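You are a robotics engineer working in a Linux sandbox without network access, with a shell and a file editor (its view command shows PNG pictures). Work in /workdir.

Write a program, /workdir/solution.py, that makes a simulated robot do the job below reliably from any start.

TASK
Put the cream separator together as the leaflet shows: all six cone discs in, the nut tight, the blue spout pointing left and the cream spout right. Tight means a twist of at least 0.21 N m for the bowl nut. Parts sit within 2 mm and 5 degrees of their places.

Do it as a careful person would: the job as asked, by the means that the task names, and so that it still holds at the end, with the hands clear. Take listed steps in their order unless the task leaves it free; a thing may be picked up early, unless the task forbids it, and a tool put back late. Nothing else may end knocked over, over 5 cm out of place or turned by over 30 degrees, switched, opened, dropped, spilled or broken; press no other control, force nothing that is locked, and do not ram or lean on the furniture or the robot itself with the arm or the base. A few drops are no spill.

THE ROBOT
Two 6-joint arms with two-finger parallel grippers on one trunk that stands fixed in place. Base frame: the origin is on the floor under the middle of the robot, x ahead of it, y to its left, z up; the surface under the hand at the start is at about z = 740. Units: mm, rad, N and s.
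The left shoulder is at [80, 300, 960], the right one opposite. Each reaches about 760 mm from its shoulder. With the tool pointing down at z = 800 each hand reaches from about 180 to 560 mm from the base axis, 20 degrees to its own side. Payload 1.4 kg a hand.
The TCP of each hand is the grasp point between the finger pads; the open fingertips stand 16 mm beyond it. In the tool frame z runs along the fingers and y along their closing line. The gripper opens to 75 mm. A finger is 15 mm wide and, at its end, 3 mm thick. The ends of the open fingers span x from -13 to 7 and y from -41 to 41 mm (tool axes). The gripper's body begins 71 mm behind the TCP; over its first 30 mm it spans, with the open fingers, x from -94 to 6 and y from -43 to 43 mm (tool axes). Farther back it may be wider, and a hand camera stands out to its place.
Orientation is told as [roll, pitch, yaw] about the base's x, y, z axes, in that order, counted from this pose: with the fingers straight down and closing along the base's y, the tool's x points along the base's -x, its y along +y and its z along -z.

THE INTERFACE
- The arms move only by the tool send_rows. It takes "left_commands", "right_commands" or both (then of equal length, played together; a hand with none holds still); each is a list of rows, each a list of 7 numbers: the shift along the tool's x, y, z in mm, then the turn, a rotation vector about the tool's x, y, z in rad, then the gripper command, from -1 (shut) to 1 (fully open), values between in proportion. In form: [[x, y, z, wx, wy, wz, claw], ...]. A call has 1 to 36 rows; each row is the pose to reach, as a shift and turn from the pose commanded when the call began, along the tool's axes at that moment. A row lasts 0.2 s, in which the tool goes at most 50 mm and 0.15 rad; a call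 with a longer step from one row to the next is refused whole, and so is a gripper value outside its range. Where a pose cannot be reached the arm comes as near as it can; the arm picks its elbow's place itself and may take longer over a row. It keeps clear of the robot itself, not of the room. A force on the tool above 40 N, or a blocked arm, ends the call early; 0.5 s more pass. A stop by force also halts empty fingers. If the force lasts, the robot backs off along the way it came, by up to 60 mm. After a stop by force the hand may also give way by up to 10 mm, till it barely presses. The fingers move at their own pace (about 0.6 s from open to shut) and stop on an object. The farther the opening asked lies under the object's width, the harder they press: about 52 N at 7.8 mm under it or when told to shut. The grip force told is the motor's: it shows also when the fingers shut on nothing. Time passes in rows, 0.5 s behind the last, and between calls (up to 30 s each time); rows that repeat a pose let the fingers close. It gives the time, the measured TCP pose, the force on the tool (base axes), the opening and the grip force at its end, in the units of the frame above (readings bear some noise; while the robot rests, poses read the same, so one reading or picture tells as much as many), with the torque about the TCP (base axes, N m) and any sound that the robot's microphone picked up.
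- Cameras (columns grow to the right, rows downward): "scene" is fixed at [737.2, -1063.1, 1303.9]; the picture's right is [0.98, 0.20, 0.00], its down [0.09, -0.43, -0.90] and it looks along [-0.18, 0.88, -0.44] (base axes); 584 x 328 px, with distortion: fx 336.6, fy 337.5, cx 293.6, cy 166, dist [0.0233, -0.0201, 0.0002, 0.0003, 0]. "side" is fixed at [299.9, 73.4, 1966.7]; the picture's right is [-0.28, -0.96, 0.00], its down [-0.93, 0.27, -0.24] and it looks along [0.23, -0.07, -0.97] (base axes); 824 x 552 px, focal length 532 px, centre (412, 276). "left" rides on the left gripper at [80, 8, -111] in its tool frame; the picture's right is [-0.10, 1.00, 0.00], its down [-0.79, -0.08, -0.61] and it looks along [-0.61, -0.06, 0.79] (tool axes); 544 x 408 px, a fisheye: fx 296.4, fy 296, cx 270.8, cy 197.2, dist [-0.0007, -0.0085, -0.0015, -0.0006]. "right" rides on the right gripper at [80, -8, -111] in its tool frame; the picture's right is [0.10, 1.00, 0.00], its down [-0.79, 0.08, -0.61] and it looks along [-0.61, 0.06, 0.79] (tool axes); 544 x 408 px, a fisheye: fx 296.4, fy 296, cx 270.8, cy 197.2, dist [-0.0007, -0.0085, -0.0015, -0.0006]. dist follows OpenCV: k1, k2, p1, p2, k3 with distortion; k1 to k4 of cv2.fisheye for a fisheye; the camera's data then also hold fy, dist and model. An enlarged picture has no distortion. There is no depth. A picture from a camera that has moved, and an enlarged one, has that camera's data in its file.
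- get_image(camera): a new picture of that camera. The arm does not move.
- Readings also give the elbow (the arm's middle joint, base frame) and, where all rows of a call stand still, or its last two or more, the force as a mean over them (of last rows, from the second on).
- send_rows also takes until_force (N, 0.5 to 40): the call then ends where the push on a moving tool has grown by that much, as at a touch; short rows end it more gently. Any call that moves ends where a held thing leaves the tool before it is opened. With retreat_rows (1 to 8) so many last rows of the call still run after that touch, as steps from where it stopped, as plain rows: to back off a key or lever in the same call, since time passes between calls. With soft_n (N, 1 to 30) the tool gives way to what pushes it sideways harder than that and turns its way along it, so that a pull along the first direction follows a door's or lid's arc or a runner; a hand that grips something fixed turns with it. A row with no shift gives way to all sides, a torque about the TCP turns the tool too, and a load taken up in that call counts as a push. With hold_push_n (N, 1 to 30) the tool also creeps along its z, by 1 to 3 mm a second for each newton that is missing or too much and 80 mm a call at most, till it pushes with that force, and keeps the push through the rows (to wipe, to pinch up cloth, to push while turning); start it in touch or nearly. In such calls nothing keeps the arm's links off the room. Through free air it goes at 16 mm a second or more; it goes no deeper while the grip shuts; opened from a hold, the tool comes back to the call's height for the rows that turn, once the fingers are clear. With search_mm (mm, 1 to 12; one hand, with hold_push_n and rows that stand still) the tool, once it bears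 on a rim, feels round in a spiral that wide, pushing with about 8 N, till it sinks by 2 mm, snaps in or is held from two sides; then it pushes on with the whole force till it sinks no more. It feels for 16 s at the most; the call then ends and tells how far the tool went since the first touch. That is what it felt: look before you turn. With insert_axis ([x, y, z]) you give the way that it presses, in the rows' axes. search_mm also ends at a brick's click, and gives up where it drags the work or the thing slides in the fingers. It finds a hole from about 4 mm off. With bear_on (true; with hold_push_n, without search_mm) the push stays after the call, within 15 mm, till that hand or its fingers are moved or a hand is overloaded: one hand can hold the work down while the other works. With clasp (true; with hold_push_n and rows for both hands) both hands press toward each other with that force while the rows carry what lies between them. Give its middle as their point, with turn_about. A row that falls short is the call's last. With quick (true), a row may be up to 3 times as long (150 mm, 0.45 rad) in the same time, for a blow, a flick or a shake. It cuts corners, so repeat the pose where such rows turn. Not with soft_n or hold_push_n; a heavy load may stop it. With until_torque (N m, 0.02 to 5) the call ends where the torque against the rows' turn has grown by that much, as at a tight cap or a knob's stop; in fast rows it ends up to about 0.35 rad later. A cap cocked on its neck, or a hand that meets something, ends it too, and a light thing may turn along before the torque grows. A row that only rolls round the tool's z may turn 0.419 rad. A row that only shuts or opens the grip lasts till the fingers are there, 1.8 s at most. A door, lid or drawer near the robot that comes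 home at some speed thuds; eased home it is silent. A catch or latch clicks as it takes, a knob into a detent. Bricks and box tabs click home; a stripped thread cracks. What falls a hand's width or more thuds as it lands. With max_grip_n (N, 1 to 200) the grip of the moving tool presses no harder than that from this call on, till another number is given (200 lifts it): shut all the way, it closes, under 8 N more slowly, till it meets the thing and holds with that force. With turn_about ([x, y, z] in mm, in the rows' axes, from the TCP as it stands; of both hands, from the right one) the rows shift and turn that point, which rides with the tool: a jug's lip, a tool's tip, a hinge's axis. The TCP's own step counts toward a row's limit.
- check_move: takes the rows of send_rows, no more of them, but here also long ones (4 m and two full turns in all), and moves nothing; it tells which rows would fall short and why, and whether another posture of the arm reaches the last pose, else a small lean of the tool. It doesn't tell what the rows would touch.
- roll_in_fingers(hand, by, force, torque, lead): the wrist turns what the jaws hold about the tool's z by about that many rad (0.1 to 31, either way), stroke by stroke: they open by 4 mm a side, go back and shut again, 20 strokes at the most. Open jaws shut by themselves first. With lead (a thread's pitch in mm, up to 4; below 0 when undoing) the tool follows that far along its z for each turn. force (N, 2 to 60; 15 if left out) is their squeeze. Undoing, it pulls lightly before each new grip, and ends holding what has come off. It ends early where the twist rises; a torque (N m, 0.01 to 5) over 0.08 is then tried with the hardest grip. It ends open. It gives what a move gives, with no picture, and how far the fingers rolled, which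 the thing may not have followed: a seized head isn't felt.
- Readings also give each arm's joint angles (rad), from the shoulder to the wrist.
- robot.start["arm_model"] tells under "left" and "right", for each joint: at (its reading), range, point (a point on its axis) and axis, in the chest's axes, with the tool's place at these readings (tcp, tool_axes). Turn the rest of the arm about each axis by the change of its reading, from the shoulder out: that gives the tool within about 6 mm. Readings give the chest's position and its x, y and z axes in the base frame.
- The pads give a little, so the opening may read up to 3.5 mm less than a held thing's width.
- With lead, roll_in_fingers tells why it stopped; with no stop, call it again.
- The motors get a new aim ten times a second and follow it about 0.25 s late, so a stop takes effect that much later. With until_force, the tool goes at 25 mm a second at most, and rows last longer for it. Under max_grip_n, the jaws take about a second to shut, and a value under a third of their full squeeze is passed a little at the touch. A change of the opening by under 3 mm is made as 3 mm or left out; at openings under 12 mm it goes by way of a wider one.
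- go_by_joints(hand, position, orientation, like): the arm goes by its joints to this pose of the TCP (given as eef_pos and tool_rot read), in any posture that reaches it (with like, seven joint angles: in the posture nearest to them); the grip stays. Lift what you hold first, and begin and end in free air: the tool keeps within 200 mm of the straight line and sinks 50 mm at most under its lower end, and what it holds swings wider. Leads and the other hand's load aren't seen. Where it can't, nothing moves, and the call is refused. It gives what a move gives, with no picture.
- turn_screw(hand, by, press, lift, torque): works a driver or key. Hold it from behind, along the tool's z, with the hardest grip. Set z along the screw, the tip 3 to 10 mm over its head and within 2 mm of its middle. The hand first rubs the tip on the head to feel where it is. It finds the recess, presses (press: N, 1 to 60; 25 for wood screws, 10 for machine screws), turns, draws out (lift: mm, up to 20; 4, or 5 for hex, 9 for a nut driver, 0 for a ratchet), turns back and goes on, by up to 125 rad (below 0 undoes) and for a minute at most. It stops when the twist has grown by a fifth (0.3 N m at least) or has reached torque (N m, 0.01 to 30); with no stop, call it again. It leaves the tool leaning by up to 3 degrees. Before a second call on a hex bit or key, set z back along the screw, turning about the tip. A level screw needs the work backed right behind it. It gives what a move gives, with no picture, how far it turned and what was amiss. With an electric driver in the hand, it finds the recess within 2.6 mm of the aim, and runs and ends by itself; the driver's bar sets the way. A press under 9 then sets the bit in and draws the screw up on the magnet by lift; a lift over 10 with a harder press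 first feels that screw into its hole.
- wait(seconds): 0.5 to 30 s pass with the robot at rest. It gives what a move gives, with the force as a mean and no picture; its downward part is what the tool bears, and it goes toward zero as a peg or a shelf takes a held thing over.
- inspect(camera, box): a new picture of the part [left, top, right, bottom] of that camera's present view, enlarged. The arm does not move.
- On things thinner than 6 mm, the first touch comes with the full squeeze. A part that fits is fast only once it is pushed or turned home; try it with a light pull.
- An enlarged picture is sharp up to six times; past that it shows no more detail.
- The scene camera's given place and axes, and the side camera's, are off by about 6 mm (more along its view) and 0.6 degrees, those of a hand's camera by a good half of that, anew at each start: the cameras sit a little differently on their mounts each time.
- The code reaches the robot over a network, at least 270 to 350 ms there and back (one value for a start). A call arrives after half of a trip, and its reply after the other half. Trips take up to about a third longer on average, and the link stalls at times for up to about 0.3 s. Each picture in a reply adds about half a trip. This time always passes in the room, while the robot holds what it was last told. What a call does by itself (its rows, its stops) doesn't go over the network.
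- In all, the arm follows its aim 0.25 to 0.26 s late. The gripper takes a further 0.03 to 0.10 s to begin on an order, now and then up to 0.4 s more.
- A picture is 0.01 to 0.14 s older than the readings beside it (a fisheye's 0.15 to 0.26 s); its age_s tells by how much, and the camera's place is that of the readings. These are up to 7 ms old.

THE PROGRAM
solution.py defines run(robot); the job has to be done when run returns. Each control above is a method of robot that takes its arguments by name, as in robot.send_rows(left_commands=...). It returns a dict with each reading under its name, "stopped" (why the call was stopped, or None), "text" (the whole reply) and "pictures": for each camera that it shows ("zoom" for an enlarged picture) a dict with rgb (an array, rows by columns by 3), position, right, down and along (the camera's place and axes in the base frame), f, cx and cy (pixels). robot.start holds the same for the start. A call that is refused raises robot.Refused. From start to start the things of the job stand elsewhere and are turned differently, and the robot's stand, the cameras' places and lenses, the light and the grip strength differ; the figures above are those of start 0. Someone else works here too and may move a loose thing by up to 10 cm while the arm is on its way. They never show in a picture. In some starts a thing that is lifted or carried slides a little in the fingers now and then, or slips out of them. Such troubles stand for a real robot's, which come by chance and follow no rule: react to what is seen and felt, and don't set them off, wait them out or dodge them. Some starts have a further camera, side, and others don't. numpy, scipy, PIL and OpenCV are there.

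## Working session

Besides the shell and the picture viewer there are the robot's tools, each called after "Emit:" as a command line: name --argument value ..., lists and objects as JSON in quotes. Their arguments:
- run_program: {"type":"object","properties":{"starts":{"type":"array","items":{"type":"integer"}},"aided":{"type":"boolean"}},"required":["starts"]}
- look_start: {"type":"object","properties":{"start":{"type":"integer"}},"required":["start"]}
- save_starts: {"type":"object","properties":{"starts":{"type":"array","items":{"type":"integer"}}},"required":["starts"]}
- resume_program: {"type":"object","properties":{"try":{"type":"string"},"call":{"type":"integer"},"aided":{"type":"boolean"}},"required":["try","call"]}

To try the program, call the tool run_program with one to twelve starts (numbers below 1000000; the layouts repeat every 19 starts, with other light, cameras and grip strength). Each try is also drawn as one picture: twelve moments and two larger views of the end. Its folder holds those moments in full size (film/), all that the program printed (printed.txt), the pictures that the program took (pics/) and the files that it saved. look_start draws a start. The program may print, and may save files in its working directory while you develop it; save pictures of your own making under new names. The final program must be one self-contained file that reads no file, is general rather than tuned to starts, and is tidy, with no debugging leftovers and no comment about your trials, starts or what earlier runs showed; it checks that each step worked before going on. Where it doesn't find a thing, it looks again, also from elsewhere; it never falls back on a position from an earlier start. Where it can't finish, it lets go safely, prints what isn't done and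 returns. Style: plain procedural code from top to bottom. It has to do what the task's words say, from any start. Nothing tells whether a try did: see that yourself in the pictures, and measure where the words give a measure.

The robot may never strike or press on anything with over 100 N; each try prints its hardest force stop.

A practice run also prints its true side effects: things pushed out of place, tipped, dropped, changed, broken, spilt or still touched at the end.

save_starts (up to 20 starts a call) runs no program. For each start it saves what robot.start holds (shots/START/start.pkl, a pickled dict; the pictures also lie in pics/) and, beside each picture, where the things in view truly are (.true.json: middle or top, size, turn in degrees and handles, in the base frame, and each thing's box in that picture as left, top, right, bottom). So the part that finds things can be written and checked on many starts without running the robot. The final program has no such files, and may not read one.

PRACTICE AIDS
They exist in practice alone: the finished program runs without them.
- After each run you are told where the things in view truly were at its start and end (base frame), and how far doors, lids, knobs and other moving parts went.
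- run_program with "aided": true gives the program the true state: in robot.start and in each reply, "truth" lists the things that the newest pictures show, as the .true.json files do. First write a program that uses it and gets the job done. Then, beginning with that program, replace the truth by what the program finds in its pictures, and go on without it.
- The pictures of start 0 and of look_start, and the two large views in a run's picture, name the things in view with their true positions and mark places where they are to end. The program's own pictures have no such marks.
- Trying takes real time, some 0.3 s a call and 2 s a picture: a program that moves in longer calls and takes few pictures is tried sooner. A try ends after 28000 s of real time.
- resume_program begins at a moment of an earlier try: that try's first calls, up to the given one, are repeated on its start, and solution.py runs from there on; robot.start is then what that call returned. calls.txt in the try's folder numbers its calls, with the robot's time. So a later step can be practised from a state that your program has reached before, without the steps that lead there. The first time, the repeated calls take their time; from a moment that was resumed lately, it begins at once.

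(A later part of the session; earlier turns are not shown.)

```bash
cd /workdir; grep -h "SITS\|STACK\|gauge\|true\|END\|poised\|sunk\|LETGO" runs/055_start170/trace.txt | cut -c1-210
```

```text
[554]     poised chamber [ -0.2   0.2 181.6] axis [0.  0.1]
[555]     sunk 10 chamber [  1.3   0.9 175.4] axis [-0.5 -0. ]
[556]     sunk 2 chamber [  2.7   1.7 175.3] axis [-0.9 -0.1]
[559]     sunk -8 chamber [  0.4   0.2 177.2] axis [-0.5 -0.1]
[575]     poised chamber [  0.4   0.2 182.4] axis [-0.1 -0.1]
[576]     sunk 11 chamber [  1.7   0.7 172.3] axis [-0.4 -0.1]
[578]     LETGO chamber [  1.5   0.4 172.6] axis [-0.5 -0.1]
[583]   SITS chamber 0.00 [  1.9  -0.7 172.6] lean 0.1 yaw 22.6
[583]   STACK [0.4 0.8] [ 1.8 -0.3] [ 1.9 -0.7]
[608]     poised float [  1.4  -0.4 201.3] axis [0.1 0.3]
[608]     LETGO float [  1.4  -0.4 201.3] axis [0.1 0.3]
[614]   gauge r float [-1.15, -0.63]
[614]      true milk spout [ 597. -100.] | cream spout [ 596.7 -100. ] | chamber [ 597. -100.] | float [ 596. -101.] | can [ 721. -487.]
[614]   SITS float 0.65 [  1.7   0.2 198.2] lean 0.2 yaw 49.0
[614]   STACK [0.3 0.9] [1.6 0.1] [1.5 0.2] [1.7 0.2]
[644]     poised float [  1.3  -0.2 201.3] axis [0.2 0.1]
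[644]     LETGO float [  1.3  -0.2 201.3] axis [0.2 0.1]
[650]   gauge r float [-1.0, -0.43]
[650]      true milk spout [ 597. -100.] | cream spout [ 596.7 -100. ] | chamber [ 597. -100.] | float [ 596. -101.] | can [ 721. -487.]
[650]   SITS float 0.54 [  1.9   0.5 198.2] lean 0.2 yaw 59.9
[650]   STACK [0.3 0.9] [1.6 0.1] [1.5 0.3] [1.9 0.5]
[682]     poised can [  1.1   0.5 232.4] axis [0. 0.]
[683]     sunk 13 can [  1.4   0.6 220.4] axis [ 0.  -0.1]
[687]       gauge l cream spout [1.11, 0.52]
[687]          true milk spout [ 597. -100.] | cream spout [ 596.7 -100. ] | chamber [ 597. -100.] | float [ 596. -101.] | can [ 597. -100.]
[689]       gauge l cream spout [1.03, 0.54]
[689]          true milk spout [ 597. -100.] | cream spout [ 596.7 -100. ] | chamber [ 596. -100.] | float [ 596. -101.] | can [ 596. -101.]
[691]       gauge l cream spout [1.06, 0.56]
[691]          true milk spout [ 597. -100.] | cream spout [ 596.7 -100. ] | chamber [ 596. -100.] | float [ 596. -101.] | can [ 596. -101.]
[693]       gauge l cream spout [0.5, 0.16]
[693]          true milk spout [ 596. -100.] | cream spout [ 595.7 -100. ] | chamber [ 595. -101.] | float [ 595. -101.] | can [ 595. -101.]
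[694]       gauge l chamber [-0.02, -0.39]
[694]          true milk spout [ 596. -100.] | cream spout [ 595.7 -100. ] | chamber [ 595. -101.] | float [ 595. -101.] | can [ 595. -101.]
[696]       gauge l chamber [-0.08, -0.39]
[696]          true milk spout [ 596. -100.] | cream spout [ 595.7 -100. ] | chamber [ 595. -101.] | float [ 595. -101.] | can [ 595. -101.]
[698]       gauge l chamber [-0.04, -0.46]
[698]          true milk spout [ 596. -100.] | cream spout [ 595.7 -100. ] | chamber [ 595. -101.] | float [ 595. -101.] | can [ 595. -101.]
[700]       gauge l chamber [-0.0, -0.46]
[700]          true milk spout [ 596. -100.] | cream spout [ 595.7 -100. ] | chamber [ 595. -101.] | float [ 595. -101.] | can [ 595. -101.]
[702]       gauge l chamber [-0.03, -0.38]
[702]          true milk spout [ 596. -100.] | cream spout [ 595.7 -100. ] | chamber [ 595. -101.] | float [ 595. -101.] | can [ 595. -101.]
[704]       gauge l chamber [-0.07, -0.48]
[704]          true milk spout [ 596. -100.] | cream spout [ 595.7 -100. ] | chamber [ 595. -101.] | float [ 595. -101.] | can [ 595. -101.]
[706]       gauge l chamber [0.04, -0.26]
[706]          true milk spout [ 596. -100.] | cream spout [ 595.7 -100. ] | chamber [ 595. -100.] | float [ 595. -101.] | can [ 595. -100.]
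[707]     LETGO can [ -1.5   1.  219. ] axis [0.1 0.3]
[714]   gauge l r chamber [0.21, -0.37]
[714]      true milk spout [ 596. -100.] | cream spout [ 595.7 -100. ] | chamber [ 595. -100.] | float [ 595. -101.] | can [ 595. -100.]
[714]   SITS can 0.56 [ -0.3   0.5 220.4] lean 0.1 yaw 45.2
[714]   STACK [0.3 0.8] [ 0.9 -0.4] [-0.1  0.1] [1.7 0.6] [-0.3  0.5]
[715] gauge l milk spout [1.03, -0.34]
[715]    true milk spout [ 596. -100.] | cream spout [ 595.7 -100. ] | chamber [ 595. -100.] | float [ 595. -101.] | can [ 595. -100.]
[716] gauge r milk spout [1.01, 0.02]
[716]    true milk spout [ 596. -100.] | cream spout [ 595.7 -100. ] | chamber [ 595. -100.] | float [ 595. -101.] | can [ 595. -100.]
[716] END milk spout [ 1.  -0.3] [1. 0.]
[717] gauge l cream spout [0.53, -0.04]
[717]    true milk spout [ 596. -100.] | cream spout [ 595.7 -100. ] | chamber [ 595. -100.] | float [ 595. -101.] | can [ 595. -100.]
[718] gauge r cream spout [0.58, -0.54]
[718]    true milk spout [ 596. -100.] | cream spout [ 595.7 -100. ] | chamber [ 595. -100.] | float [ 595. -101.] | can [ 595. -100.]
[718] END cream spout [ 0.5 -0. ] [ 0.6 -0.5]
[719] gauge l chamber [0.03, -0.29]
[719]    true milk spout [ 596. -100.] | cream spout [ 595.7 -100. ] | chamber [ 595. -100.] | float [ 595. -101.] | can [ 595. -100.]
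[720] gauge r chamber [0.4, -0.39]
[720]    true milk spout [ 596. -100.] | cream spout [ 595.7 -100. ] | chamber [ 595. -100.] | float [ 595. -101.] | can [ 595. -100.]
[720] END chamber [ 0.  -0.3] [ 0.4 -0.4]
```

```bash
cd /workdir && cat src/[0-9]*.py > solution.py && awk 'length>120' solution.py | wc -l && python -c "import ast;ast.parse(open('solution.py').read())" && cp solution.py tmp/final_056.py && sed -n 1,30p solution.py
```

```text
0
"""Puts the cream separator together. Units: mm, rad, N. Poses are 4 x 4 matrices."""
from itertools import product
from types import SimpleNamespace

import cv2
import numpy as np
from scipy.ndimage import gaussian_filter1d
from scipy.spatial.transform import Rotation

TABLE = 740.0
SIDE = {'left': 1.0, 'right': -1.0}
DOWN = np.diag([-1.0, 1.0, -1.0])
DEG = np.pi / 180


# ---------------------------------------------------------------- poses

def pose(place=(0, 0, 0), axes=np.eye(3)):
    T = np.zeros(np.broadcast_shapes(np.shape(place)[:-1], axes.shape[:-2]) + (4, 4))
    T[..., :3, :3], T[..., :3, 3], T[..., 3, 3] = axes, place, 1
    return T


def turn(vector):
    return cv2.Rodrigues(np.array(vector, float))[0]


def turn_vector(axes):
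    return Rotation.from_matrix(axes).as_rotvec()
```

Emit:
run_program --starts '[171,172,174,178,181,184,187,188]'

```text
start 171: the program ran to its end; ended at 1617 s after 627 calls; force stops 0; side effects: none; picture: runs/056_start171/film.png
truly, at the start (base frame, mm): sealing ring middle [395.0, 323.0, 762.0], turned -91.0 degrees; cone disc middle [394.0, 235.0, 769.0], turned -91.0 degrees; cone disc middle [393.0, 147.0, 769.0], turned -91.0 degrees; cone disc middle [392.0, 59.0, 769.0], turned -91.0 degrees; cone disc middle [485.0, 322.0, 769.0], turned -91.0 degrees; cone disc middle [484.0, 234.0, 769.0], turned -91.0 degrees; cone disc middle [483.0, 146.0, 769.0], turned -91.0 degrees; necked disc middle [482.0, 58.0, 778.0], turned -91.0 degrees; bowl hood middle [479.0, -68.0, 773.0], turned -83.0 degrees; milk spout middle [646.0, 53.0, 770.0], turned 117.0 degrees; cream spout middle [436.0, -312.0, 761.0], turned -96.0 degrees; float chamber middle [648.0, -283.0, 768.0], turned 103.0 degrees; float middle [526.0, -559.0, 752.0], turned -35.0 degrees; milk can middle [707.0, -496.0, 783.0], turned -154.0 degrees; bowl nut middle [395.0, -79.0, 746.0], turned -22.0 degrees; peg board middle [439.0, 191.0, 760.0], turned -91.0 degrees
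truly, at the end (base frame, mm): sealing ring middle [595.0, -100.0, 850.0], turned -172.0 degrees; cone disc middle [595.0, -100.0, 871.0], turned -134.0 degrees; cone disc middle [595.0, -100.0, 867.0], turned -134.0 degrees; cone disc middle [596.0, -100.0, 863.0], turned -109.0 degrees; cone disc middle [595.0, -101.0, 875.0], turned -108.0 degrees; cone disc middle [595.0, -100.0, 883.0], turned -130.0 degrees; cone disc middle [595.0, -100.0, 879.0], turned -142.0 degrees; necked disc middle [595.0, -100.0, 896.0], turned -113.0 degrees; bowl hood middle [596.0, -100.0, 885.0], turned -87.0 degrees; milk spout middle [596.0, -63.0, 870.0], turned 91.0 degrees; cream spout middle [596.0, -136.0, 897.0], turned -89.0 degrees; float chamber middle [596.0, -99.0, 940.0], turned 111.0 degrees; float middle [596.0, -100.0, 950.0], turned 10.0 degrees; milk can middle [595.0, -100.0, 1003.0], turned -110.0 degrees; bowl nut middle [595.0, -100.0, 925.0], turned 50.0 degrees; peg board middle [439.0, 191.0, 760.0], turned -91.0 degrees
truly, parts that move: separator crank turns from 0 (shut) to 360 (open) degrees: -0 at the start, -0 to -0 on the way, -0 at the end
The separator is put together.

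start 172: the program ran to its end; ended at 2003 s after 780 calls; force stops 0; side effects: none; picture: runs/056_start172/film.png
truly, at the start (base frame, mm): sealing ring middle [478.0, 301.0, 762.0], turned -96.0 degrees; cone disc middle [469.0, 213.0, 769.0], turned -96.0 degrees; cone disc middle [461.0, 125.0, 769.0], turned -96.0 degrees; cone disc middle [452.0, 38.0, 769.0], turned -96.0 degrees; cone disc middle [568.0, 292.0, 769.0], turned -96.0 degrees; cone disc middle [559.0, 204.0, 769.0], turned -96.0 degrees; cone disc middle [550.0, 117.0, 769.0], turned -96.0 degrees; necked disc middle [541.0, 29.0, 778.0], turned -96.0 degrees; bowl hood middle [502.0, -100.0, 773.0], turned -138.0 degrees; milk spout middle [705.0, 67.0, 770.0], turned 84.0 degrees; cream spout middle [554.0, -289.0, 761.0], turned -96.0 degrees; float chamber middle [805.0, -247.0, 768.0], turned 73.0 degrees; float middle [515.0, -559.0, 752.0], turned 7.0 degrees; milk can middle [701.0, -527.0, 783.0], turned 81.0 degrees; bowl nut middle [409.0, -176.0, 746.0], turned -9.0 degrees; peg board middle [510.0, 165.0, 760.0], turned -96.0 degrees
truly, at the end (base frame, mm): sealing ring middle [645.0, -150.0, 850.0], turned -134.0 degrees; cone disc middle [645.0, -150.0, 871.0], turned -134.0 degrees; cone disc middle [645.0, -150.0, 867.0], turned -141.0 degrees; cone disc middle [645.0, -150.0, 863.0], turned -122.0 degrees; cone disc middle [645.0, -150.0, 882.0], turned -177.0 degrees; cone disc middle [645.0, -150.0, 879.0], turned -112.0 degrees; cone disc middle [645.0, -150.0, 875.0], turned -139.0 degrees; necked disc middle [645.0, -150.0, 895.0], turned -115.0 degrees; bowl hood middle [645.0, -150.0, 885.0], turned -146.0 degrees; milk spout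 middle [644.0, -113.0, 870.0], turned 91.0 degrees; cream spout middle [646.0, -186.0, 897.0], turned -87.0 degrees; float chamber middle [645.0, -150.0, 940.0], turned 115.0 degrees; float middle [645.0, -150.0, 950.0], turned 50.0 degrees; milk can middle [645.0, -150.0, 1003.0], turned 126.0 degrees; bowl nut middle [645.0, -150.0, 925.0], turned 72.0 degrees; peg board middle [510.0, 165.0, 760.0], turned -96.0 degrees
truly, parts that move: separator crank turns from 0 (shut) to 360 (open) degrees: -0 at the start, -0 to -0 on the way, -0 at the end
The ring has left the fingers.
The separator is put together.

start 174: the program ran to its end; ended at 1672 s after 650 calls; force stops 0; side effects: none; picture: runs/056_start174/film.png
truly, at the start (base frame, mm): sealing ring middle [409.0, 363.0, 762.0], turned -86.0 degrees; cone disc middle [416.0, 275.0, 769.0], turned -86.0 degrees; cone disc middle [422.0, 187.0, 769.0], turned -86.0 degrees; cone disc middle [428.0, 100.0, 769.0], turned -86.0 degrees; cone disc middle [499.0, 369.0, 769.0], turned -86.0 degrees; cone disc middle [505.0, 281.0, 769.0], turned -86.0 degrees; cone disc middle [511.0, 194.0, 769.0], turned -86.0 degrees; necked disc middle [518.0, 106.0, 778.0], turned -86.0 degrees; bowl hood middle [747.0, 32.0, 773.0], turned -108.0 degrees; milk spout middle [642.0, 317.0, 770.0], turned 87.0 degrees; cream spout middle [495.0, -137.0, 761.0], turned -97.0 degrees; float chamber middle [711.0, -96.0, 768.0], turned -179.0 degrees; float middle [461.0, -381.0, 752.0], turned -82.0 degrees; milk can middle [661.0, -392.0, 783.0], turned 113.0 degrees; bowl nut middle [437.0, 22.0, 746.0], turned -150.0 degrees; peg board middle [463.0, 234.0, 760.0], turned -86.0 degrees
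truly, at the end (base frame, mm): sealing ring middle [595.0, 0.0, 850.0], turned -161.0 degrees; cone disc middle [595.0, 0.0, 863.0], turned -56.0 degrees; cone disc middle [594.0, 0.0, 867.0], turned -106.0 degrees; cone disc middle [594.0, 0.0, 871.0], turned -106.0 degrees; cone disc middle [595.0, 0.0, 875.0], turned -116.0 degrees; cone disc middle [595.0, 0.0, 879.0], turned -116.0 degrees; necked disc middle [595.0, 0.0, 895.0], turned -95.0 degrees; bowl hood middle [594.0, 0.0, 885.0], turned -97.0 degrees; milk spout middle [596.0, 36.0, 870.0], turned 89.0 degrees; cream spout middle [594.0, -37.0, 897.0], turned -91.0 degrees; float chamber middle [595.0, 0.0, 940.0], turned 177.0 degrees; float middle [594.0, 0.0, 950.0], turned -40.0 degrees; milk can middle [595.0, 0.0, 1003.0], turned 152.0 degrees; bowl nut middle [595.0, 0.0, 925.0], turned -70.0 degrees; peg board middle [463.0, 234.0, 760.0], turned -86.0 degrees
truly, parts that move: separator crank turns from 0 (shut) to 360 (open) degrees: -0 at the start, -0 to -0 on the way, -0 at the end
The separator is put together.

start 178: the program ran to its end; ended at 1926 s after 746 calls; force stops 0; side effects: none; picture: runs/056_start178/film.png
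truly, at the start (base frame, mm): sealing ring middle [450.0, 340.0, 762.0], turned -92.0 degrees; cone disc middle [448.0, 252.0, 769.0], turned -92.0 degrees; cone disc middle [445.0, 164.0, 769.0], turned -92.0 degrees; cone disc middle [442.0, 76.0, 769.0], turned -92.0 degrees; cone disc middle [540.0, 337.0, 769.0], turned -92.0 degrees; cone disc middle [538.0, 249.0, 769.0], turned -92.0 degrees; cone disc middle [535.0, 161.0, 769.0], turned -92.0 degrees; necked disc middle [532.0, 73.0, 778.0], turned -92.0 degrees; bowl hood middle [491.0, -71.0, 773.0], turned 93.0 degrees; milk spout middle [719.0, 139.0, 770.0], turned -21.0 degrees; cream spout middle [490.0, -244.0, 761.0], turned -77.0 degrees; float chamber middle [713.0, -163.0, 768.0], turned 143.0 degrees; float middle [457.0, -412.0, 752.0], turned -147.0 degrees; milk can middle [730.0, -448.0, 783.0], turned 102.0 degrees; bowl nut middle [421.0, -34.0, 746.0], turned -98.0 degrees; peg board middle [491.0, 206.0, 760.0], turned -92.0 degrees
truly, at the end (base frame, mm): sealing ring middle [646.0, -50.0, 850.0], turned -154.0 degrees; cone disc middle [645.0, -50.0, 871.0], turned -119.0 degrees; cone disc middle [645.0, -50.0, 867.0], turned -110.0 degrees; cone disc middle [645.0, -50.0, 878.0], turned -104.0 degrees; cone disc middle [645.0, -50.0, 882.0], turned -110.0 degrees; cone disc middle [645.0, -50.0, 875.0], turned -88.0 degrees; bowl hood middle [645.0, -50.0, 885.0], turned 84.0 degrees; milk spout middle [644.0, -12.0, 870.0], turned 90.0 degrees; cream spout middle [643.0, -86.0, 897.0], turned -92.0 degrees; float chamber middle [644.0, -50.0, 940.0], turned 135.0 degrees; float middle [645.0, -50.0, 950.0], turned -106.0 degrees; milk can middle [644.0, -50.0, 1003.0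], turned 142.0 degrees; bowl nut middle [645.0, -50.0, 925.0], turned -32.0 degrees; peg board middle [491.0, 206.0, 760.0], turned -92.0 degrees
truly, parts that move: separator crank turns from 0 (shut) to 360 (open) degrees: -0 at the start, -0 to -0 on the way, -0 at the end
The separator is put together.

start 181: the program ran to its end; ended at 1791 s after 698 calls; force stops 0; side effects: none; picture: runs/056_start181/film.png
truly, at the start (base frame, mm): sealing ring middle [456.0, 461.0, 762.0], turned -90.0 degrees; cone disc middle [457.0, 373.0, 769.0], turned -90.0 degrees; cone disc middle [458.0, 285.0, 769.0], turned -90.0 degrees; cone disc middle [458.0, 197.0, 769.0], turned -90.0 degrees; cone disc middle [546.0, 461.0, 769.0], turned -90.0 degrees; cone disc middle [547.0, 373.0, 769.0], turned -90.0 degrees; cone disc middle [548.0, 285.0, 769.0], turned -90.0 degrees; necked disc middle [548.0, 197.0, 778.0], turned -90.0 degrees; bowl hood middle [503.0, 70.0, 773.0], turned 68.0 degrees; milk spout middle [684.0, 337.0, 770.0], turned 96.0 degrees; cream spout middle [537.0, -179.0, 761.0], turned 88.0 degrees; float chamber middle [765.0, -99.0, 768.0], turned -141.0 degrees; float middle [557.0, -413.0, 752.0], turned -176.0 degrees; milk can middle [762.0, -344.0, 783.0], turned 96.0 degrees; bowl nut middle [419.0, 37.0, 746.0], turned 126.0 degrees; peg board middle [502.0, 329.0, 760.0], turned -90.0 degrees
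truly, at the end (base frame, mm): sealing ring middle [646.0, 50.0, 850.0], turned -150.0 degrees; cone disc middle [645.0, 50.0, 863.0], turned -133.0 degrees; cone disc middle [645.0, 50.0, 871.0], turned -123.0 degrees; cone disc middle [645.0, 50.0, 867.0], turned -115.0 degrees; cone disc middle [645.0, 50.0, 878.0], turned -124.0 degrees; cone disc middle [645.0, 50.0, 875.0], turned -116.0 degrees; cone disc middle [645.0, 50.0, 882.0], turned -103.0 degrees; necked disc middle [645.0, 50.0, 895.0], turned -103.0 degrees; bowl hood middle [645.0, 50.0, 885.0], turned 71.0 degrees; milk spout middle [646.0, 86.0, 870.0], turned 88.0 degrees; cream spout middle [644.0, 13.0, 897.0], turned -90.0 degrees; float chamber middle [645.0, 50.0, 940.0], turned -114.0 degrees; float middle [644.0, 50.0, 950.0], turned -155.0 degrees; milk can middle [644.0, 50.0, 1003.0], turned 152.0 degrees; bowl nut middle [645.0, 50.0, 925.0], turned -150.0 degrees; peg board middle [502.0, 329.0, 760.0], turned -90.0 degrees
truly, parts that move: separator crank turns from 0 (shut) to 360 (open) degrees: -0 at the start, -0 to -0 on the way, -0 at the end
The separator is put together.

start 184: the program ran to its end; ended at 678 s after 265 calls; force stops 0; side effects: none; picture: runs/056_start184/film.png
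truly, at the start (base frame, mm): sealing ring middle [448.0, 458.0, 762.0], turned -87.0 degrees; cone disc middle [453.0, 370.0, 769.0], turned -87.0 degrees; cone disc middle [458.0, 282.0, 769.0], turned -87.0 degrees; cone disc middle [463.0, 194.0, 769.0], turned -87.0 degrees; cone disc middle [538.0, 463.0, 769.0], turned -87.0 degrees; cone disc middle [543.0, 375.0, 769.0], turned -87.0 degrees; cone disc middle [548.0, 287.0, 769.0], turned -87.0 degrees; necked disc middle [553.0, 199.0, 778.0], turned -87.0 degrees; bowl hood middle [524.0, 94.0, 773.0], turned 72.0 degrees; milk spout middle [691.0, 263.0, 770.0], turned 89.0 degrees; cream spout middle [485.0, -105.0, 761.0], turned -175.0 degrees; float chamber middle [679.0, -119.0, 768.0], turned -9.0 degrees; float middle [517.0, -268.0, 752.0], turned 162.0 degrees; milk can middle [751.0, -413.0, 783.0], turned 18.0 degrees; bowl nut middle [574.0, -1.0, 746.0], turned -18.0 degrees; peg board middle [500.0, 328.0, 760.0], turned -87.0 degrees
truly, at the end (base frame, mm): sealing ring middle [645.0, 49.0, 850.0], turned -158.0 degrees; cone disc middle [645.0, 50.0, 863.0], turned -129.0 degrees; cone disc middle [645.0, 50.0, 867.0], turned -110.0 degrees; cone disc middle [645.0, 50.0, 871.0], turned -99.0 degrees; cone disc middle [645.0, 50.0, 875.0], turned -84.0 degrees; cone disc middle [645.0, 50.0, 879.0], turned -129.0 degrees; cone disc middle [645.0, 49.0, 883.0], turned -104.0 degrees; necked disc middle [645.0, 50.0, 896.0], turned -97.0 degrees; bowl hood middle [435.0, 49.0, 770.0], turned 142.0 degrees; milk spout middle [691.0, 263.0, 770.0], turned 89.0 degrees; cream spout middle [485.0, -105.0, 761.0], turned -175.0 degrees; float chamber middle [679.0, -119.0, 768.0],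 turned -9.0 degrees; float middle [517.0, -268.0, 752.0], turned 162.0 degrees; milk can middle [751.0, -413.0, 783.0], turned 18.0 degrees; bowl nut middle [574.0, -1.0, 746.0], turned -18.0 degrees; peg board middle [500.0, 328.0, 760.0], turned -87.0 degrees
truly, parts that move: separator crank turns from 0 (shut) to 360 (open) degrees: -0 at the start, -0 to -0 on the way, -0 at the end
The hood has left the fingers.
Not done: hood, nut, milk spout, cream spout, chamber, float, can

start 187: the program ran to its end; ended at 1696 s after 657 calls; force stops 0; side effects: none; picture: runs/056_start187/film.png
truly, at the start (base frame, mm): sealing ring middle [460.0, 315.0, 762.0], turned -90.0 degrees; cone disc middle [460.0, 227.0, 769.0], turned -90.0 degrees; cone disc middle [459.0, 139.0, 769.0], turned -90.0 degrees; cone disc middle [458.0, 51.0, 769.0], turned -90.0 degrees; cone disc middle [550.0, 315.0, 769.0], turned -90.0 degrees; cone disc middle [550.0, 227.0, 769.0], turned -90.0 degrees; cone disc middle [549.0, 139.0, 769.0], turned -90.0 degrees; necked disc middle [548.0, 51.0, 778.0], turned -90.0 degrees; bowl hood middle [504.0, -50.0, 773.0], turned -74.0 degrees; milk spout middle [703.0, 119.0, 770.0], turned -74.0 degrees; cream spout middle [499.0, -261.0, 761.0], turned -88.0 degrees; float chamber middle [687.0, -230.0, 768.0], turned 79.0 degrees; float middle [523.0, -422.0, 752.0], turned 68.0 degrees; milk can middle [713.0, -546.0, 783.0], turned 29.0 degrees; bowl nut middle [418.0, -70.0, 746.0], turned -66.0 degrees; peg board middle [504.0, 183.0, 760.0], turned -90.0 degrees
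truly, at the end (base frame, mm): sealing ring middle [646.0, -100.0, 850.0], turned -168.0 degrees; cone disc middle [645.0, -100.0, 871.0], turned -133.0 degrees; cone disc middle [645.0, -100.0, 863.0], turned -129.0 degrees; cone disc middle [645.0, -100.0, 867.0], turned -112.0 degrees; cone disc middle [645.0, -100.0, 878.0], turned -106.0 degrees; cone disc middle [645.0, -100.0, 882.0], turned -115.0 degrees; cone disc middle [645.0, -100.0, 875.0], turned -95.0 degrees; milk spout middle [646.0, -63.0, 870.0], turned 89.0 degrees; cream spout middle [646.0, -137.0, 897.0], turned -88.0 degrees; float chamber middle [645.0, -100.0, 940.0], turned 49.0 degrees; float middle [645.0, -99.0, 950.0], turned 105.0 degrees; milk can middle [645.0, -100.0, 1003.0], turned 76.0 degrees; bowl nut middle [645.0, -100.0, 925.0], turned 5.0 degrees; peg board middle [504.0, 183.0, 760.0], turned -90.0 degrees
truly, parts that move: separator crank turns from 0 (shut) to 360 (open) degrees: -0 at the start, -0 to -0 on the way, -0 at the end
The separator is put together.

start 188: the program ran to its end; ended at 1468 s after 576 calls; force stops 0; side effects: none; picture: runs/056_start188/film.png
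truly, at the start (base frame, mm): sealing ring middle [429.0, 230.0, 762.0], turned -91.0 degrees; cone disc middle [427.0, 142.0, 769.0], turned -91.0 degrees; cone disc middle [425.0, 54.0, 769.0], turned -91.0 degrees; cone disc middle [423.0, -34.0, 769.0], turned -91.0 degrees; cone disc middle [519.0, 228.0, 769.0], turned -91.0 degrees; cone disc middle [517.0, 140.0, 769.0], turned -91.0 degrees; cone disc middle [515.0, 52.0, 769.0], turned -91.0 degrees; necked disc middle [513.0, -36.0, 778.0], turned -91.0 degrees; bowl hood middle [461.0, -180.0, 773.0], turned 29.0 degrees; milk spout middle [656.0, 102.0, 770.0], turned 98.0 degrees; cream spout middle [484.0, -338.0, 761.0], turned -159.0 degrees; float chamber middle [728.0, -409.0, 768.0], turned 84.0 degrees; float middle [411.0, -522.0, 752.0], turned -177.0 degrees; milk can middle [583.0, -658.0, 783.0], turned 157.0 degrees; bowl nut middle [367.0, -161.0, 746.0], turned -71.0 degrees; peg board middle [471.0, 97.0, 760.0], turned -91.0 degrees
truly, at the end (base frame, mm): sealing ring middle [595.0, -199.0, 850.0], turned -118.0 degrees; cone disc middle [595.0, -200.0, 871.0], turned -139.0 degrees; cone disc middle [595.0, -200.0, 867.0], turned -139.0 degrees; cone disc middle [595.0, -200.0, 863.0], turned -117.0 degrees; cone disc middle [595.0, -200.0, 879.0], turned -130.0 degrees; cone disc middle [595.0, -200.0, 883.0], turned -139.0 degrees; cone disc middle [595.0, -201.0, 875.0], turned -160.0 degrees; necked disc middle [595.0, -200.0, 896.0], turned -110.0 degrees; bowl hood middle [596.0, -200.0, 885.0], turned 21.0 degrees; milk spout middle [596.0, -163.0, 870.0], turned 90.0 degrees; cream spout middle [596.0, -236.0, 897.0], turned -89.0 degrees; float chamber middle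 [595.0, -199.0, 940.0], turned 110.0 degrees; float middle [595.0, -199.0, 950.0], turned -138.0 degrees; milk can middle [595.0, -199.0, 1003.0], turned -154.0 degrees; bowl nut middle [595.0, -200.0, 925.0], turned -24.0 degrees; peg board middle [471.0, 97.0, 760.0], turned -91.0 degrees
truly, parts that move: separator crank turns from 0 (shut) to 360 (open) degrees: -0 at the start, -0 to -0 on the way, -0 at the end
The separator is put together.
```

```bash
cd /workdir; for f in runs/0[3-5]*/printed.txt; do if grep -q "left the fingers" $f; then echo "$(basename $(dirname $f)) : $(grep -h 'left the fingers\|Not done\|put together' $f | sed 's/ has left the fingers.//' | tr '\n' '|' | cut -c1-150)"; fi; done; echo; for f in runs/0[3-5]*/printed.txt; do if grep -q "Not done" $f; then echo "$(basename $(dirname $f)) : $(grep -h 'Not done' $f | cut -c1-80)"; fi; done; ls -d runs/0[3-5]* | wc -l; tail -22 runs/056_start184/calls.txt | cut -c1-120
```

```text
030_start39 : The disc|Not done: disc 5, disc 6, necked disc, hood, nut, milk spout, cream spout, chamber, float, can|
030_start42 : The nut|The can|The separator is put together.|
035_start39 : The nut|The separator is put together.|
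044_start61 : The chamber|The separator is put together.|
044_start85 : The chamber|The separator is put together.|
046_start94 : The cream spout|The separator is put together.|
048_start121 : The float|Not done: milk spout, float, can|
049_start142 : The hood|The separator is put together.|
049_start145 : The necked disc|The separator is put together.|
050_start154 : The milk spout|The separator is put together.|
052_start143 : The nut|The milk spout|The separator is put together.|
056_start172 : The ring|The separator is put together.|
056_start184 : The hood|Not done: hood, nut, milk spout, cream spout, chamber, float, can|

030_start38 : Not done: chamber, float, can
030_start39 : Not done: disc 5, disc 6, necked disc, hood, nut, milk spout, cream spout, chamb
030_start43 : Not done: nut, milk spout, cream spout, chamber, float, can
030_start48 : Not done: chamber, float, can
030_start50 : Not done: ring, disc 1, disc 2, disc 3, disc 4, disc 5, disc 6, necked disc, hoo
044_start71 : Not done: milk spout
044_start83 : Not done: float
046_start102 : Not done: float
046_start105 : Not done: chamber, float, can
046_start108 : Not done: float
046_start110 : Not done: chamber, float, can
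046_start96 : Not done: float
048_start121 : Not done: milk spout, float, can
050_start153 : Not done: float, can
051_start153 : Not done: cream spout
056_start184 : Not done: hood, nut, milk spout, cream spout, chamber, float, can
100
244 611.8 s inspect
245 615.3 s send_rows
246 618.4 s send_rows
247 621.9 s send_rows
248 622.2 s inspect
249 625.3 s send_rows
250 626.4 s go_by_joints
251 628.3 s send_rows
252 633.6 s send_rows
253 634.0 s get_image
254 639.0 s send_rows
255 639.4 s get_image
256 643.3 s send_rows
257 643.9 s get_image
258 647.6 s send_rows
259 653.2 s send_rows
260 653.5 s get_image
261 658.5 s send_rows
262 658.9 s get_image
263 662.8 s send_rows
264 663.2 s get_image
265 677.9 s send_rows
```

View /workdir/runs/056_start184/film.png

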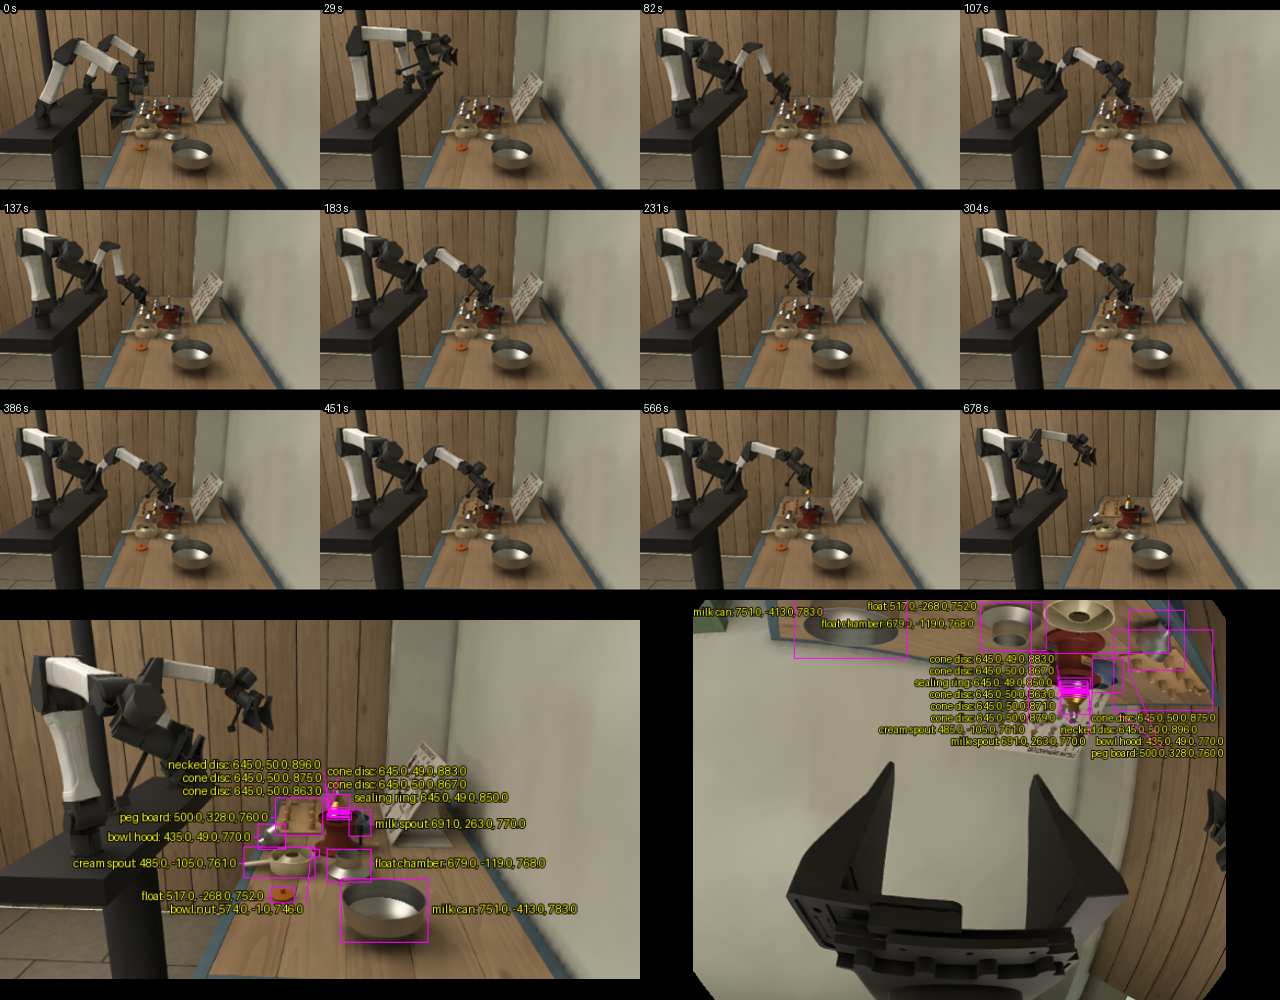

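```bash
cd /workdir && cat src/07_finding.py src/09_room.py
```

```text
# ---------------------------------------------------------------- finding the parts

GRID_STEP, TILE = 5.0, 20
GRID = np.stack(np.meshgrid(np.arange(300, 900, GRID_STEP), np.arange(-800, 700, GRID_STEP), indexing='ij'), -1)
BOARD_TOP, PEG_REST = TABLE + 8, TABLE + 20
ON_BOARD = ['necked disc', 'ring', *DISCS]
BY_SIZE = ['can', 'cream spout', 'milk spout', 'chamber', 'hood', 'float', *ON_BOARD, 'nut']

# Brightness, redness and blueness against the bench's wood, as logarithms.
STEEL, BRASS = (-0.18, -0.09, 0.09), (-0.43, 0.13, -0.54)
COLOUR = {'ring': (-0.7, 0.04, -0.04), 'necked disc': BRASS, 'nut': BRASS, 'milk spout': (-0.42, -0.31, 0.41),
          'cream spout': (0.21, -0.08, -0.02), 'float': (-0.03, 0.36, -0.67)}


def ground_point(picture, pixel, height):
    """Where the line of sight through a pixel of a wide picture meets a level plane."""
    off = (np.array(pixel) - [picture['cx'], picture['cy']]) / picture['f']
    angle, eye = np.linalg.norm(off) + 1e-9, eye_pose(picture)
    sight = eye[:3, :3] @ np.r_[off * np.sin(angle) / angle, np.cos(angle)]
    return eye[:3, 3] + sight * (height - eye[2, 3]) / min(sight[2], -1e-3)


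def unclaimed(picture):
    """The pixels that neither the hand nor a known part covers."""
    free = np.ones(picture['free'].shape, np.uint8)
    for name, part in world.parts.items():
        for shape, T in solids(part.kind, seen_pose(picture, name)):
            rings = [carry_points(T, circle(r, z, 16)) for r, z, _ in SECTION[shape]]
            if min(ring[:, 2].min() for ring in rings) > 5:
                for pair in zip(rings, rings[1:]):
                    outline = np.clip(project(picture, np.vstack(pair)), -5000, 5000).round().astype(np.int32)
                    cv2.fillConvexPoly(free, cv2.convexHull(outline), 0)
    return picture['free'] & (cv2.erode(free, np.ones((7, 7), np.uint8)) > 0)


def outline_scores(picture, free, T, edges, offsets):
    """For a body at T, shifted by each of the offsets: how well its edges show, and the share of them in view."""
    back = inverse(eye_pose(picture))
    points, directions = carry_points(back @ T, edges[0]), edges[1] @ (back @ T)[:3, :3].T
    along = project(picture, points + 0.05 * directions) - project(picture, points)
    direction = np.round(np.arctan2(-along[:, 0], along[:, 1]) * BINS / np.pi).astype(np.int32) % BINS
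    x, y = np.moveaxis(pixels_of(picture, (points + (offsets @ back[:3, :3].T)[:, None]).astype(np.float32)), -1, 0)
    nearness = min(1, 450 / np.linalg.norm(carry_points(back, T[:3, 3]))) ** 2
    shown, weights = free[y, x], nearness * edges[2] / (edges[2].sum() + 2)
    return np.array([(edge_level(picture, 2)[1][direction, y + 1, x + 1] * shown) @ weights, shown @ weights])


def scan(pictures, kind, rest):
    """How well the outline of a part in its resting pose shows in the pictures, for each place on the bench."""
    total = np.zeros((2, *GRID.shape[:2]))
    offsets = np.pad((GRID[:TILE, :TILE] - GRID[:TILE, :TILE].mean((0, 1))).reshape(-1, 2), ((0, 0), (0, 1)))
    for picture in pictures:
        eye, free, found = eye_pose(picture), unclaimed(picture), np.zeros_like(total)
        for i, j in np.ndindex(len(GRID) // TILE, GRID.shape[1] // TILE):
            rows, columns = slice(i * TILE, (i + 1) * TILE), slice(j * TILE, (j + 1) * TILE)
            T = shifted(rest, [*GRID[rows, columns].mean((0, 1)), 0])
            middle = carry_points(inverse(eye), T[:3, 3])
            distance = np.linalg.norm(middle)
            if middle[2] > 0.4 * distance and distance < 850:
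                edges = turned_edges(kind, carry_points(inverse(T), eye[:3, 3]), 7 * distance / picture['f'])
                found[:, rows, columns] = outline_scores(picture, free, T, edges, offsets).reshape(2, TILE, TILE)
        total += found + [cv2.dilate(layer, np.ones((3, 3))) for layer in found]
    return total[0] / (total[1] + 0.8)


def has_its_colour(pictures, name):
    bench = np.insert(GRID[20:90:4, 40:260:4].reshape(-1, 2), 2, TABLE, 1)
    colours = np.array([colour_of(picture, name) - main_colour(picture, carry_points(inverse(eye_pose(picture)), bench))
                        for picture in pictures])
    colours = colours[np.isfinite(colours[:, 0])]
    return len(colours) > 0 and (np.abs(np.median(colours, 0) - COLOUR.get(name, STEEL)) < [0.85, 0.2, 0.3]).all()


def apart(kind, places, name=None):
    """Whether a part of this kind at these places would stand apart from the other known parts."""
    return np.all([np.linalg.norm(places - part_pose(other)[:2, 3], axis=-1) > RADIUS[kind] + RADIUS[part.kind] - 25
                   for other, part in world.parts.items() if other != name], 0)


def borne_out(pictures, name, least=0.56):
    """Whether a part shows clearly at its believed place; if not, it is forgotten and nothing is learnt."""
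    kept = world.mean.copy(), world.cov.copy()
    place = part_pose(name)[:3, 3]
    nearest = sorted(pictures, key=lambda picture: np.linalg.norm(eye_pose(picture)[:3, 3] - place))
    fits = sorted(observe(picture, name) for picture in nearest)
    if fits[-1] > least and fits[-2] > least - 0.1 and apart(kind_of(name), part_pose(name)[:2, 3], name):
        return True
    world.mean, world.cov = kept
    del world.parts[name]
    return False


def find_base(pictures):
    """Looks for the separator's red base."""
    patches = []
    for picture in pictures:
        red, green, blue = np.moveaxis(cv2.blur(picture['rgb'], (3, 3)) + 3.0, -1, 0)
        mask = picture['free'] & (red > 1.9 * green) & (blue > 0.62 * green)
        _, _, sizes, middles = cv2.connectedComponentsWithStats(mask.astype(np.uint8))
        for size, middle in zip(sizes[1:, 4], middles[1:]):
            place = ground_point(picture, middle, TABLE + 45)
            if size > 250 and 350 < place[0] < 900 and abs(place[1]) < 500:
                patches.append((size, *place[:2]))
    places = np.array(sorted(patches, reverse=True)).reshape(-1, 3)[:, 1:]
    for place in [np.median(places[:5], 0), *places[:4]] if len(places) else []:
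        believe('base', None, pose([*place, TABLE]), spread_of(30, 0.5, 0.2))
        if borne_out(pictures, 'base'):
            return True
    return False


def find_parts(pictures, names, least):
    """Looks all over the bench for these parts, which are of one kind."""
    kind, names = kind_of(names[0]), list(names)
    for height in (PEG_REST, TABLE, BOARD_TOP) if names[0] in ON_BOARD else (TABLE, BOARD_TOP):
        scores = scan(pictures, kind, pose([0, 0, height])) * apart(kind, GRID)
        for _ in range(len(names) + 5):
            best = np.unravel_index(np.argmax(scores), scores.shape)
            if scores[best] < 0.08:
                break
            scores[np.linalg.norm(GRID - GRID[best], axis=2) < 0.5 * RADIUS[kind] + 10] = 0
            name, T = names[0], pose([*GRID[best], height])
            believe(name, None, T, spread_of(4, 0.5, 0.3))
            if not has_its_colour(pictures, name):
                del world.parts[name]
                continue
            if name in POINTING:
                world.tube_seen.discard(name)
                turn_spout(name, sum(tube_votes(picture, name) for picture in pictures))
            if borne_out(pictures, name, least):
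                names.pop(0)
                if not names:
                    return


def find_missing(pictures):
    """Looks for all parts whose place isn't known, first for those that show most clearly."""
    for least in (0.66, 0.56):
        for kind in dict.fromkeys(map(kind_of, BY_SIZE)):
            names = [name for name in BY_SIZE if kind_of(name) == kind and name not in world.parts]
            if names:
                find_parts(pictures, names, least)


# ---------------------------------------------------------------- room to move
# The hand and what it holds are covered with balls (x, y, z, radius); all else is turned shapes.

FAR, CELL = 80.0, 0.5


def distance_map(section):
    """The distance to a turned shape, by height and radius."""
    outside = np.ones((int((190 + 2 * FAR) / CELL), int((90 + FAR) / CELL)), np.uint8)
    cv2.fillPoly(outside, [np.round((section[:, :2] + [0, FAR]) / CELL).astype(np.int32)], 0)
    return cv2.distanceTransform(outside, cv2.DIST_L2, cv2.DIST_MASK_PRECISE) * CELL


DISTANCE = {shape: distance_map(section) for shape, section in SECTION.items()}


def hand_balls(hand, opening):
    """The balls round the fingertips, and those round the rest of the hand."""
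    z = np.array([14, 7, 0, -7, -14, -23, -33, -44, -56])
    half = np.interp(-z, -FINGER_OUTER[:, 2], FINGER_OUTER[:, 1]) / 2
    front = np.interp(-z, [-15, 3, 24, 62], [-4.6, -19.5, -32.2, -58]) + 0.7 * half
    back = 6.7 - 0.7 * half
    fingers = np.vstack([np.c_[x, sign * (opening / 2 + half), z, half]
                         for x in (front, (front + back) / 2, back) for sign in (1, -1)])
    body = [(x, y, depth, 6) for x in (0, -30, -60, -88) for y in (-37, -18, 0, 18, 37) for depth in (-72, -95)]
    camera = [(x, y * SIDE[hand], depth, 0) for x in (80, 100) for y in (-3, 8, 19) for depth in (-106, -128)]
    wrist = [(60, 0, -125, 14), (30, 0, -130, 14), (-44, 0, -125, 32), (-44, 0, -160, 34), (-95, 0, -180, 42),
             (-44, 0, -200, 42), (-44, 0, -240, 42)]
    return fingers[fingers[:, 2] > -15], np.vstack([fingers[fingers[:, 2] <= -15], body, camera, wrist])


def part_balls(kind, T):
    rings = [carry_points(place, circle(r, z, int(r / 2.5) + 1)) for shape, place in solids(kind, T)
             for r, z, _ in np.vstack([SECTION[shape], (SECTION[shape][1:] + SECTION[shape][:-1]) / 2])]
    points = np.vstack(rings)
    points = points[np.unique(np.round(points / 12), axis=0, return_index=True)[1]]
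    return np.c_[points, np.full(len(points), 2)]


def note_fixtures():
    """Takes from the first look where the pegs and the crank stand, and how far the bench is known to extend."""
    base = part_pose('base')[:3, 3]
    world.fixtures = [('crank', pose(base + [57, 0, 0])), ('handle', pose(base + [0, 0, 18], spin(1, np.pi / 2)))]
    pegs = {name: np.r_[part_pose(name)[:2, 3], TABLE] for name in ON_BOARD
            if name in world.parts and part_pose(name)[2, 3] > BOARD_TOP + 6}
    for name, place in pegs.items():
        world.fixtures += [('board', pose(place)), ('peg', pose(place))]
        if name == 'ring' and len(pegs) > 1:
            way = sorted((other - place for other in pegs.values()), key=np.linalg.norm)[1]
            for angle in np.arctan2(way[1], way[0]) + np.arange(4) * np.pi / 2:
                world.fixtures.append(('bar', pose(place + [0, 0, 16], spin(2, angle) @ spin(1, np.pi / 2))))
    feet = [carry_points(part_pose(name), circle(RADIUS[part.kind], 0, 12)) for name, part in world.parts.items()]
    world.bench = cv2.convexHull(np.vstack(feet)[:, :2].astype(np.float32))


def obstacles(name=None, ahead=False):
    """All that stands about but the named part; ahead: as things will stand when that part's turn comes."""
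    places = {other: part_pose(other) for other, part in world.parts.items() if part.on not in SIDE and other != name}
    if ahead:
        places.update({other: seated(other) for other in ORDER[:ORDER.index(name)]})
    return world.fixtures + [solid for other, T in places.items() for solid in solids(kind_of(other), T)]


def gap(poses, balls, things, walls=True):
    """For each pose, how near the balls come to the things, and to the bench and the leaflet behind the base."""
    points = carry_points(poses, balls[:, :3]).astype(np.float32)
    least = np.full(points.shape[:-1], FAR, np.float32)
    if not points.size:
        return least.min(-1)
    if walls:
        base = part_pose('base')[:3, 3]
        leaflet = np.maximum(base[0] + 195 - points[..., 0], base[1] + 80 - points[..., 1])
        least = np.minimum(least, np.minimum(points[..., 2] - TABLE, leaflet))
    low, high = points.reshape(-1, 3).min(0), points.reshape(-1, 3).max(0)
    for shape, T in things:
        middle = carry_points(T, [0, 0, HEIGHT[shape] / 2])
        if np.linalg.norm(middle - np.clip(middle, low, high)) < np.hypot(RADIUS[shape], HEIGHT[shape] / 2) + 60:
            x, y, z = np.moveaxis((points - T[:3, 3].astype(np.float32)) @ T[:3, :3].astype(np.float32), -1, 0)
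            rows, columns = DISTANCE[shape].shape
            at = np.clip((z + FAR) / CELL, 0, rows - 1), np.minimum(np.sqrt(x * x + y * y) / CELL, columns - 1)
            least = np.minimum(least, DISTANCE[shape][at[0].astype(np.int32), at[1].astype(np.int32)])
    return (least - balls[:, 3]).min(-1)


def reach_margin(hand, tools):
    """How far within the arm's reach and its joints' ranges these poses lie, on a scale like that of the gaps."""
    joints, slack = joints_for(hand, tools)
    return np.minimum((slack - 4) / 2, 60 * (np.minimum(joints - JOINT_LOW, JOINT_HIGH - joints).min(-1) - 0.02))


def drawn_in(hand, T, least=0):
    """T, brought toward the shoulder by that much at least, and as far as the arm's reach demands."""
    way = (shoulder(hand) - T[:3, 3]) * [1, 1, 0]
    tries = shifted(T, np.arange(least, 300, 10)[:, None] * way / np.linalg.norm(way))
    return tries[np.argmax(joints_for(hand, tries)[1] > 6)]


def route(hand, goal, opening):
    """The stops on the way to a pose that best keeps the hand and its load off all things, and within reach."""
    start, name, things = tool_pose(hand), held_by(hand), obstacles()
    balls = np.vstack(hand_balls(hand, opening))
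    if name:
        balls = np.vstack([balls, part_balls(kind_of(name), local_pose(name))])
    ways = [[goal]]
    for height in np.arange(min(start[2, 3], goal[2, 3]) + 30, 1140, 40):
        for pull in (0, 90):
            stops = [drawn_in(hand, raised(T, max(0, height - T[2, 3])), pull) for T in (start, goal)]
            ways.append([T for T, end in zip(stops, (start, goal)) if not np.allclose(T, end)] + [goal])
    best, least, tightest, dice = None, np.inf, 0, np.random.default_rng(0)
    for k in range(len(ways) + 300):
        if k >= len(ways) and tightest > 10:
            break
        way = ways[k] if k < len(ways) else varied(start, best, dice)
        poses = np.array([T for a, b in zip([start] + way, way) for T in between(a, b, 12, 0.08)])
        margin = reach_margin(hand, poses)
        cost = 0.8 * len(poses) + 5 * len(way) + 30 * np.sum(np.maximum(0, -margin))
        if cost < least:
            room = gap(poses, balls, things)
            cost += np.sum(np.maximum(0, 30 - room) ** 2 / 30 + 50 * np.maximum(0, 7 - room))
        if cost < least:
            best, least, tightest = way, cost, min(room.min(), 12 + 4 * margin.min())
    return best


def varied(start, way, dice):
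    """A way with one of its stops shifted and turned at random, or with a stop more."""
    way, k = list(way), dice.integers(len(way))
    if k == len(way) - 1 or len(way) < 4 and dice.random() < 0.3:
        before = ([start] + way)[k]
        way.insert(k, nudged(before, difference(way[k], before) * dice.random()))
    way[k] = nudged(way[k], dice.normal(size=6) * [40, 40, 30, 0, 0, 0.2] * dice.choice([0.4, 1]))
    return way


def travel(hand, goal, opening=None):
    if world.arms[hand].adrift:
        anchor(hand)
    heavy = held_by(hand) and WEIGHT[kind_of(held_by(hand))] > 1
    way = route(hand, goal, world.arms[hand].opening if opening is None else opening)
    return move(hand, *way, step=30 if heavy else 44, opening=opening)
```

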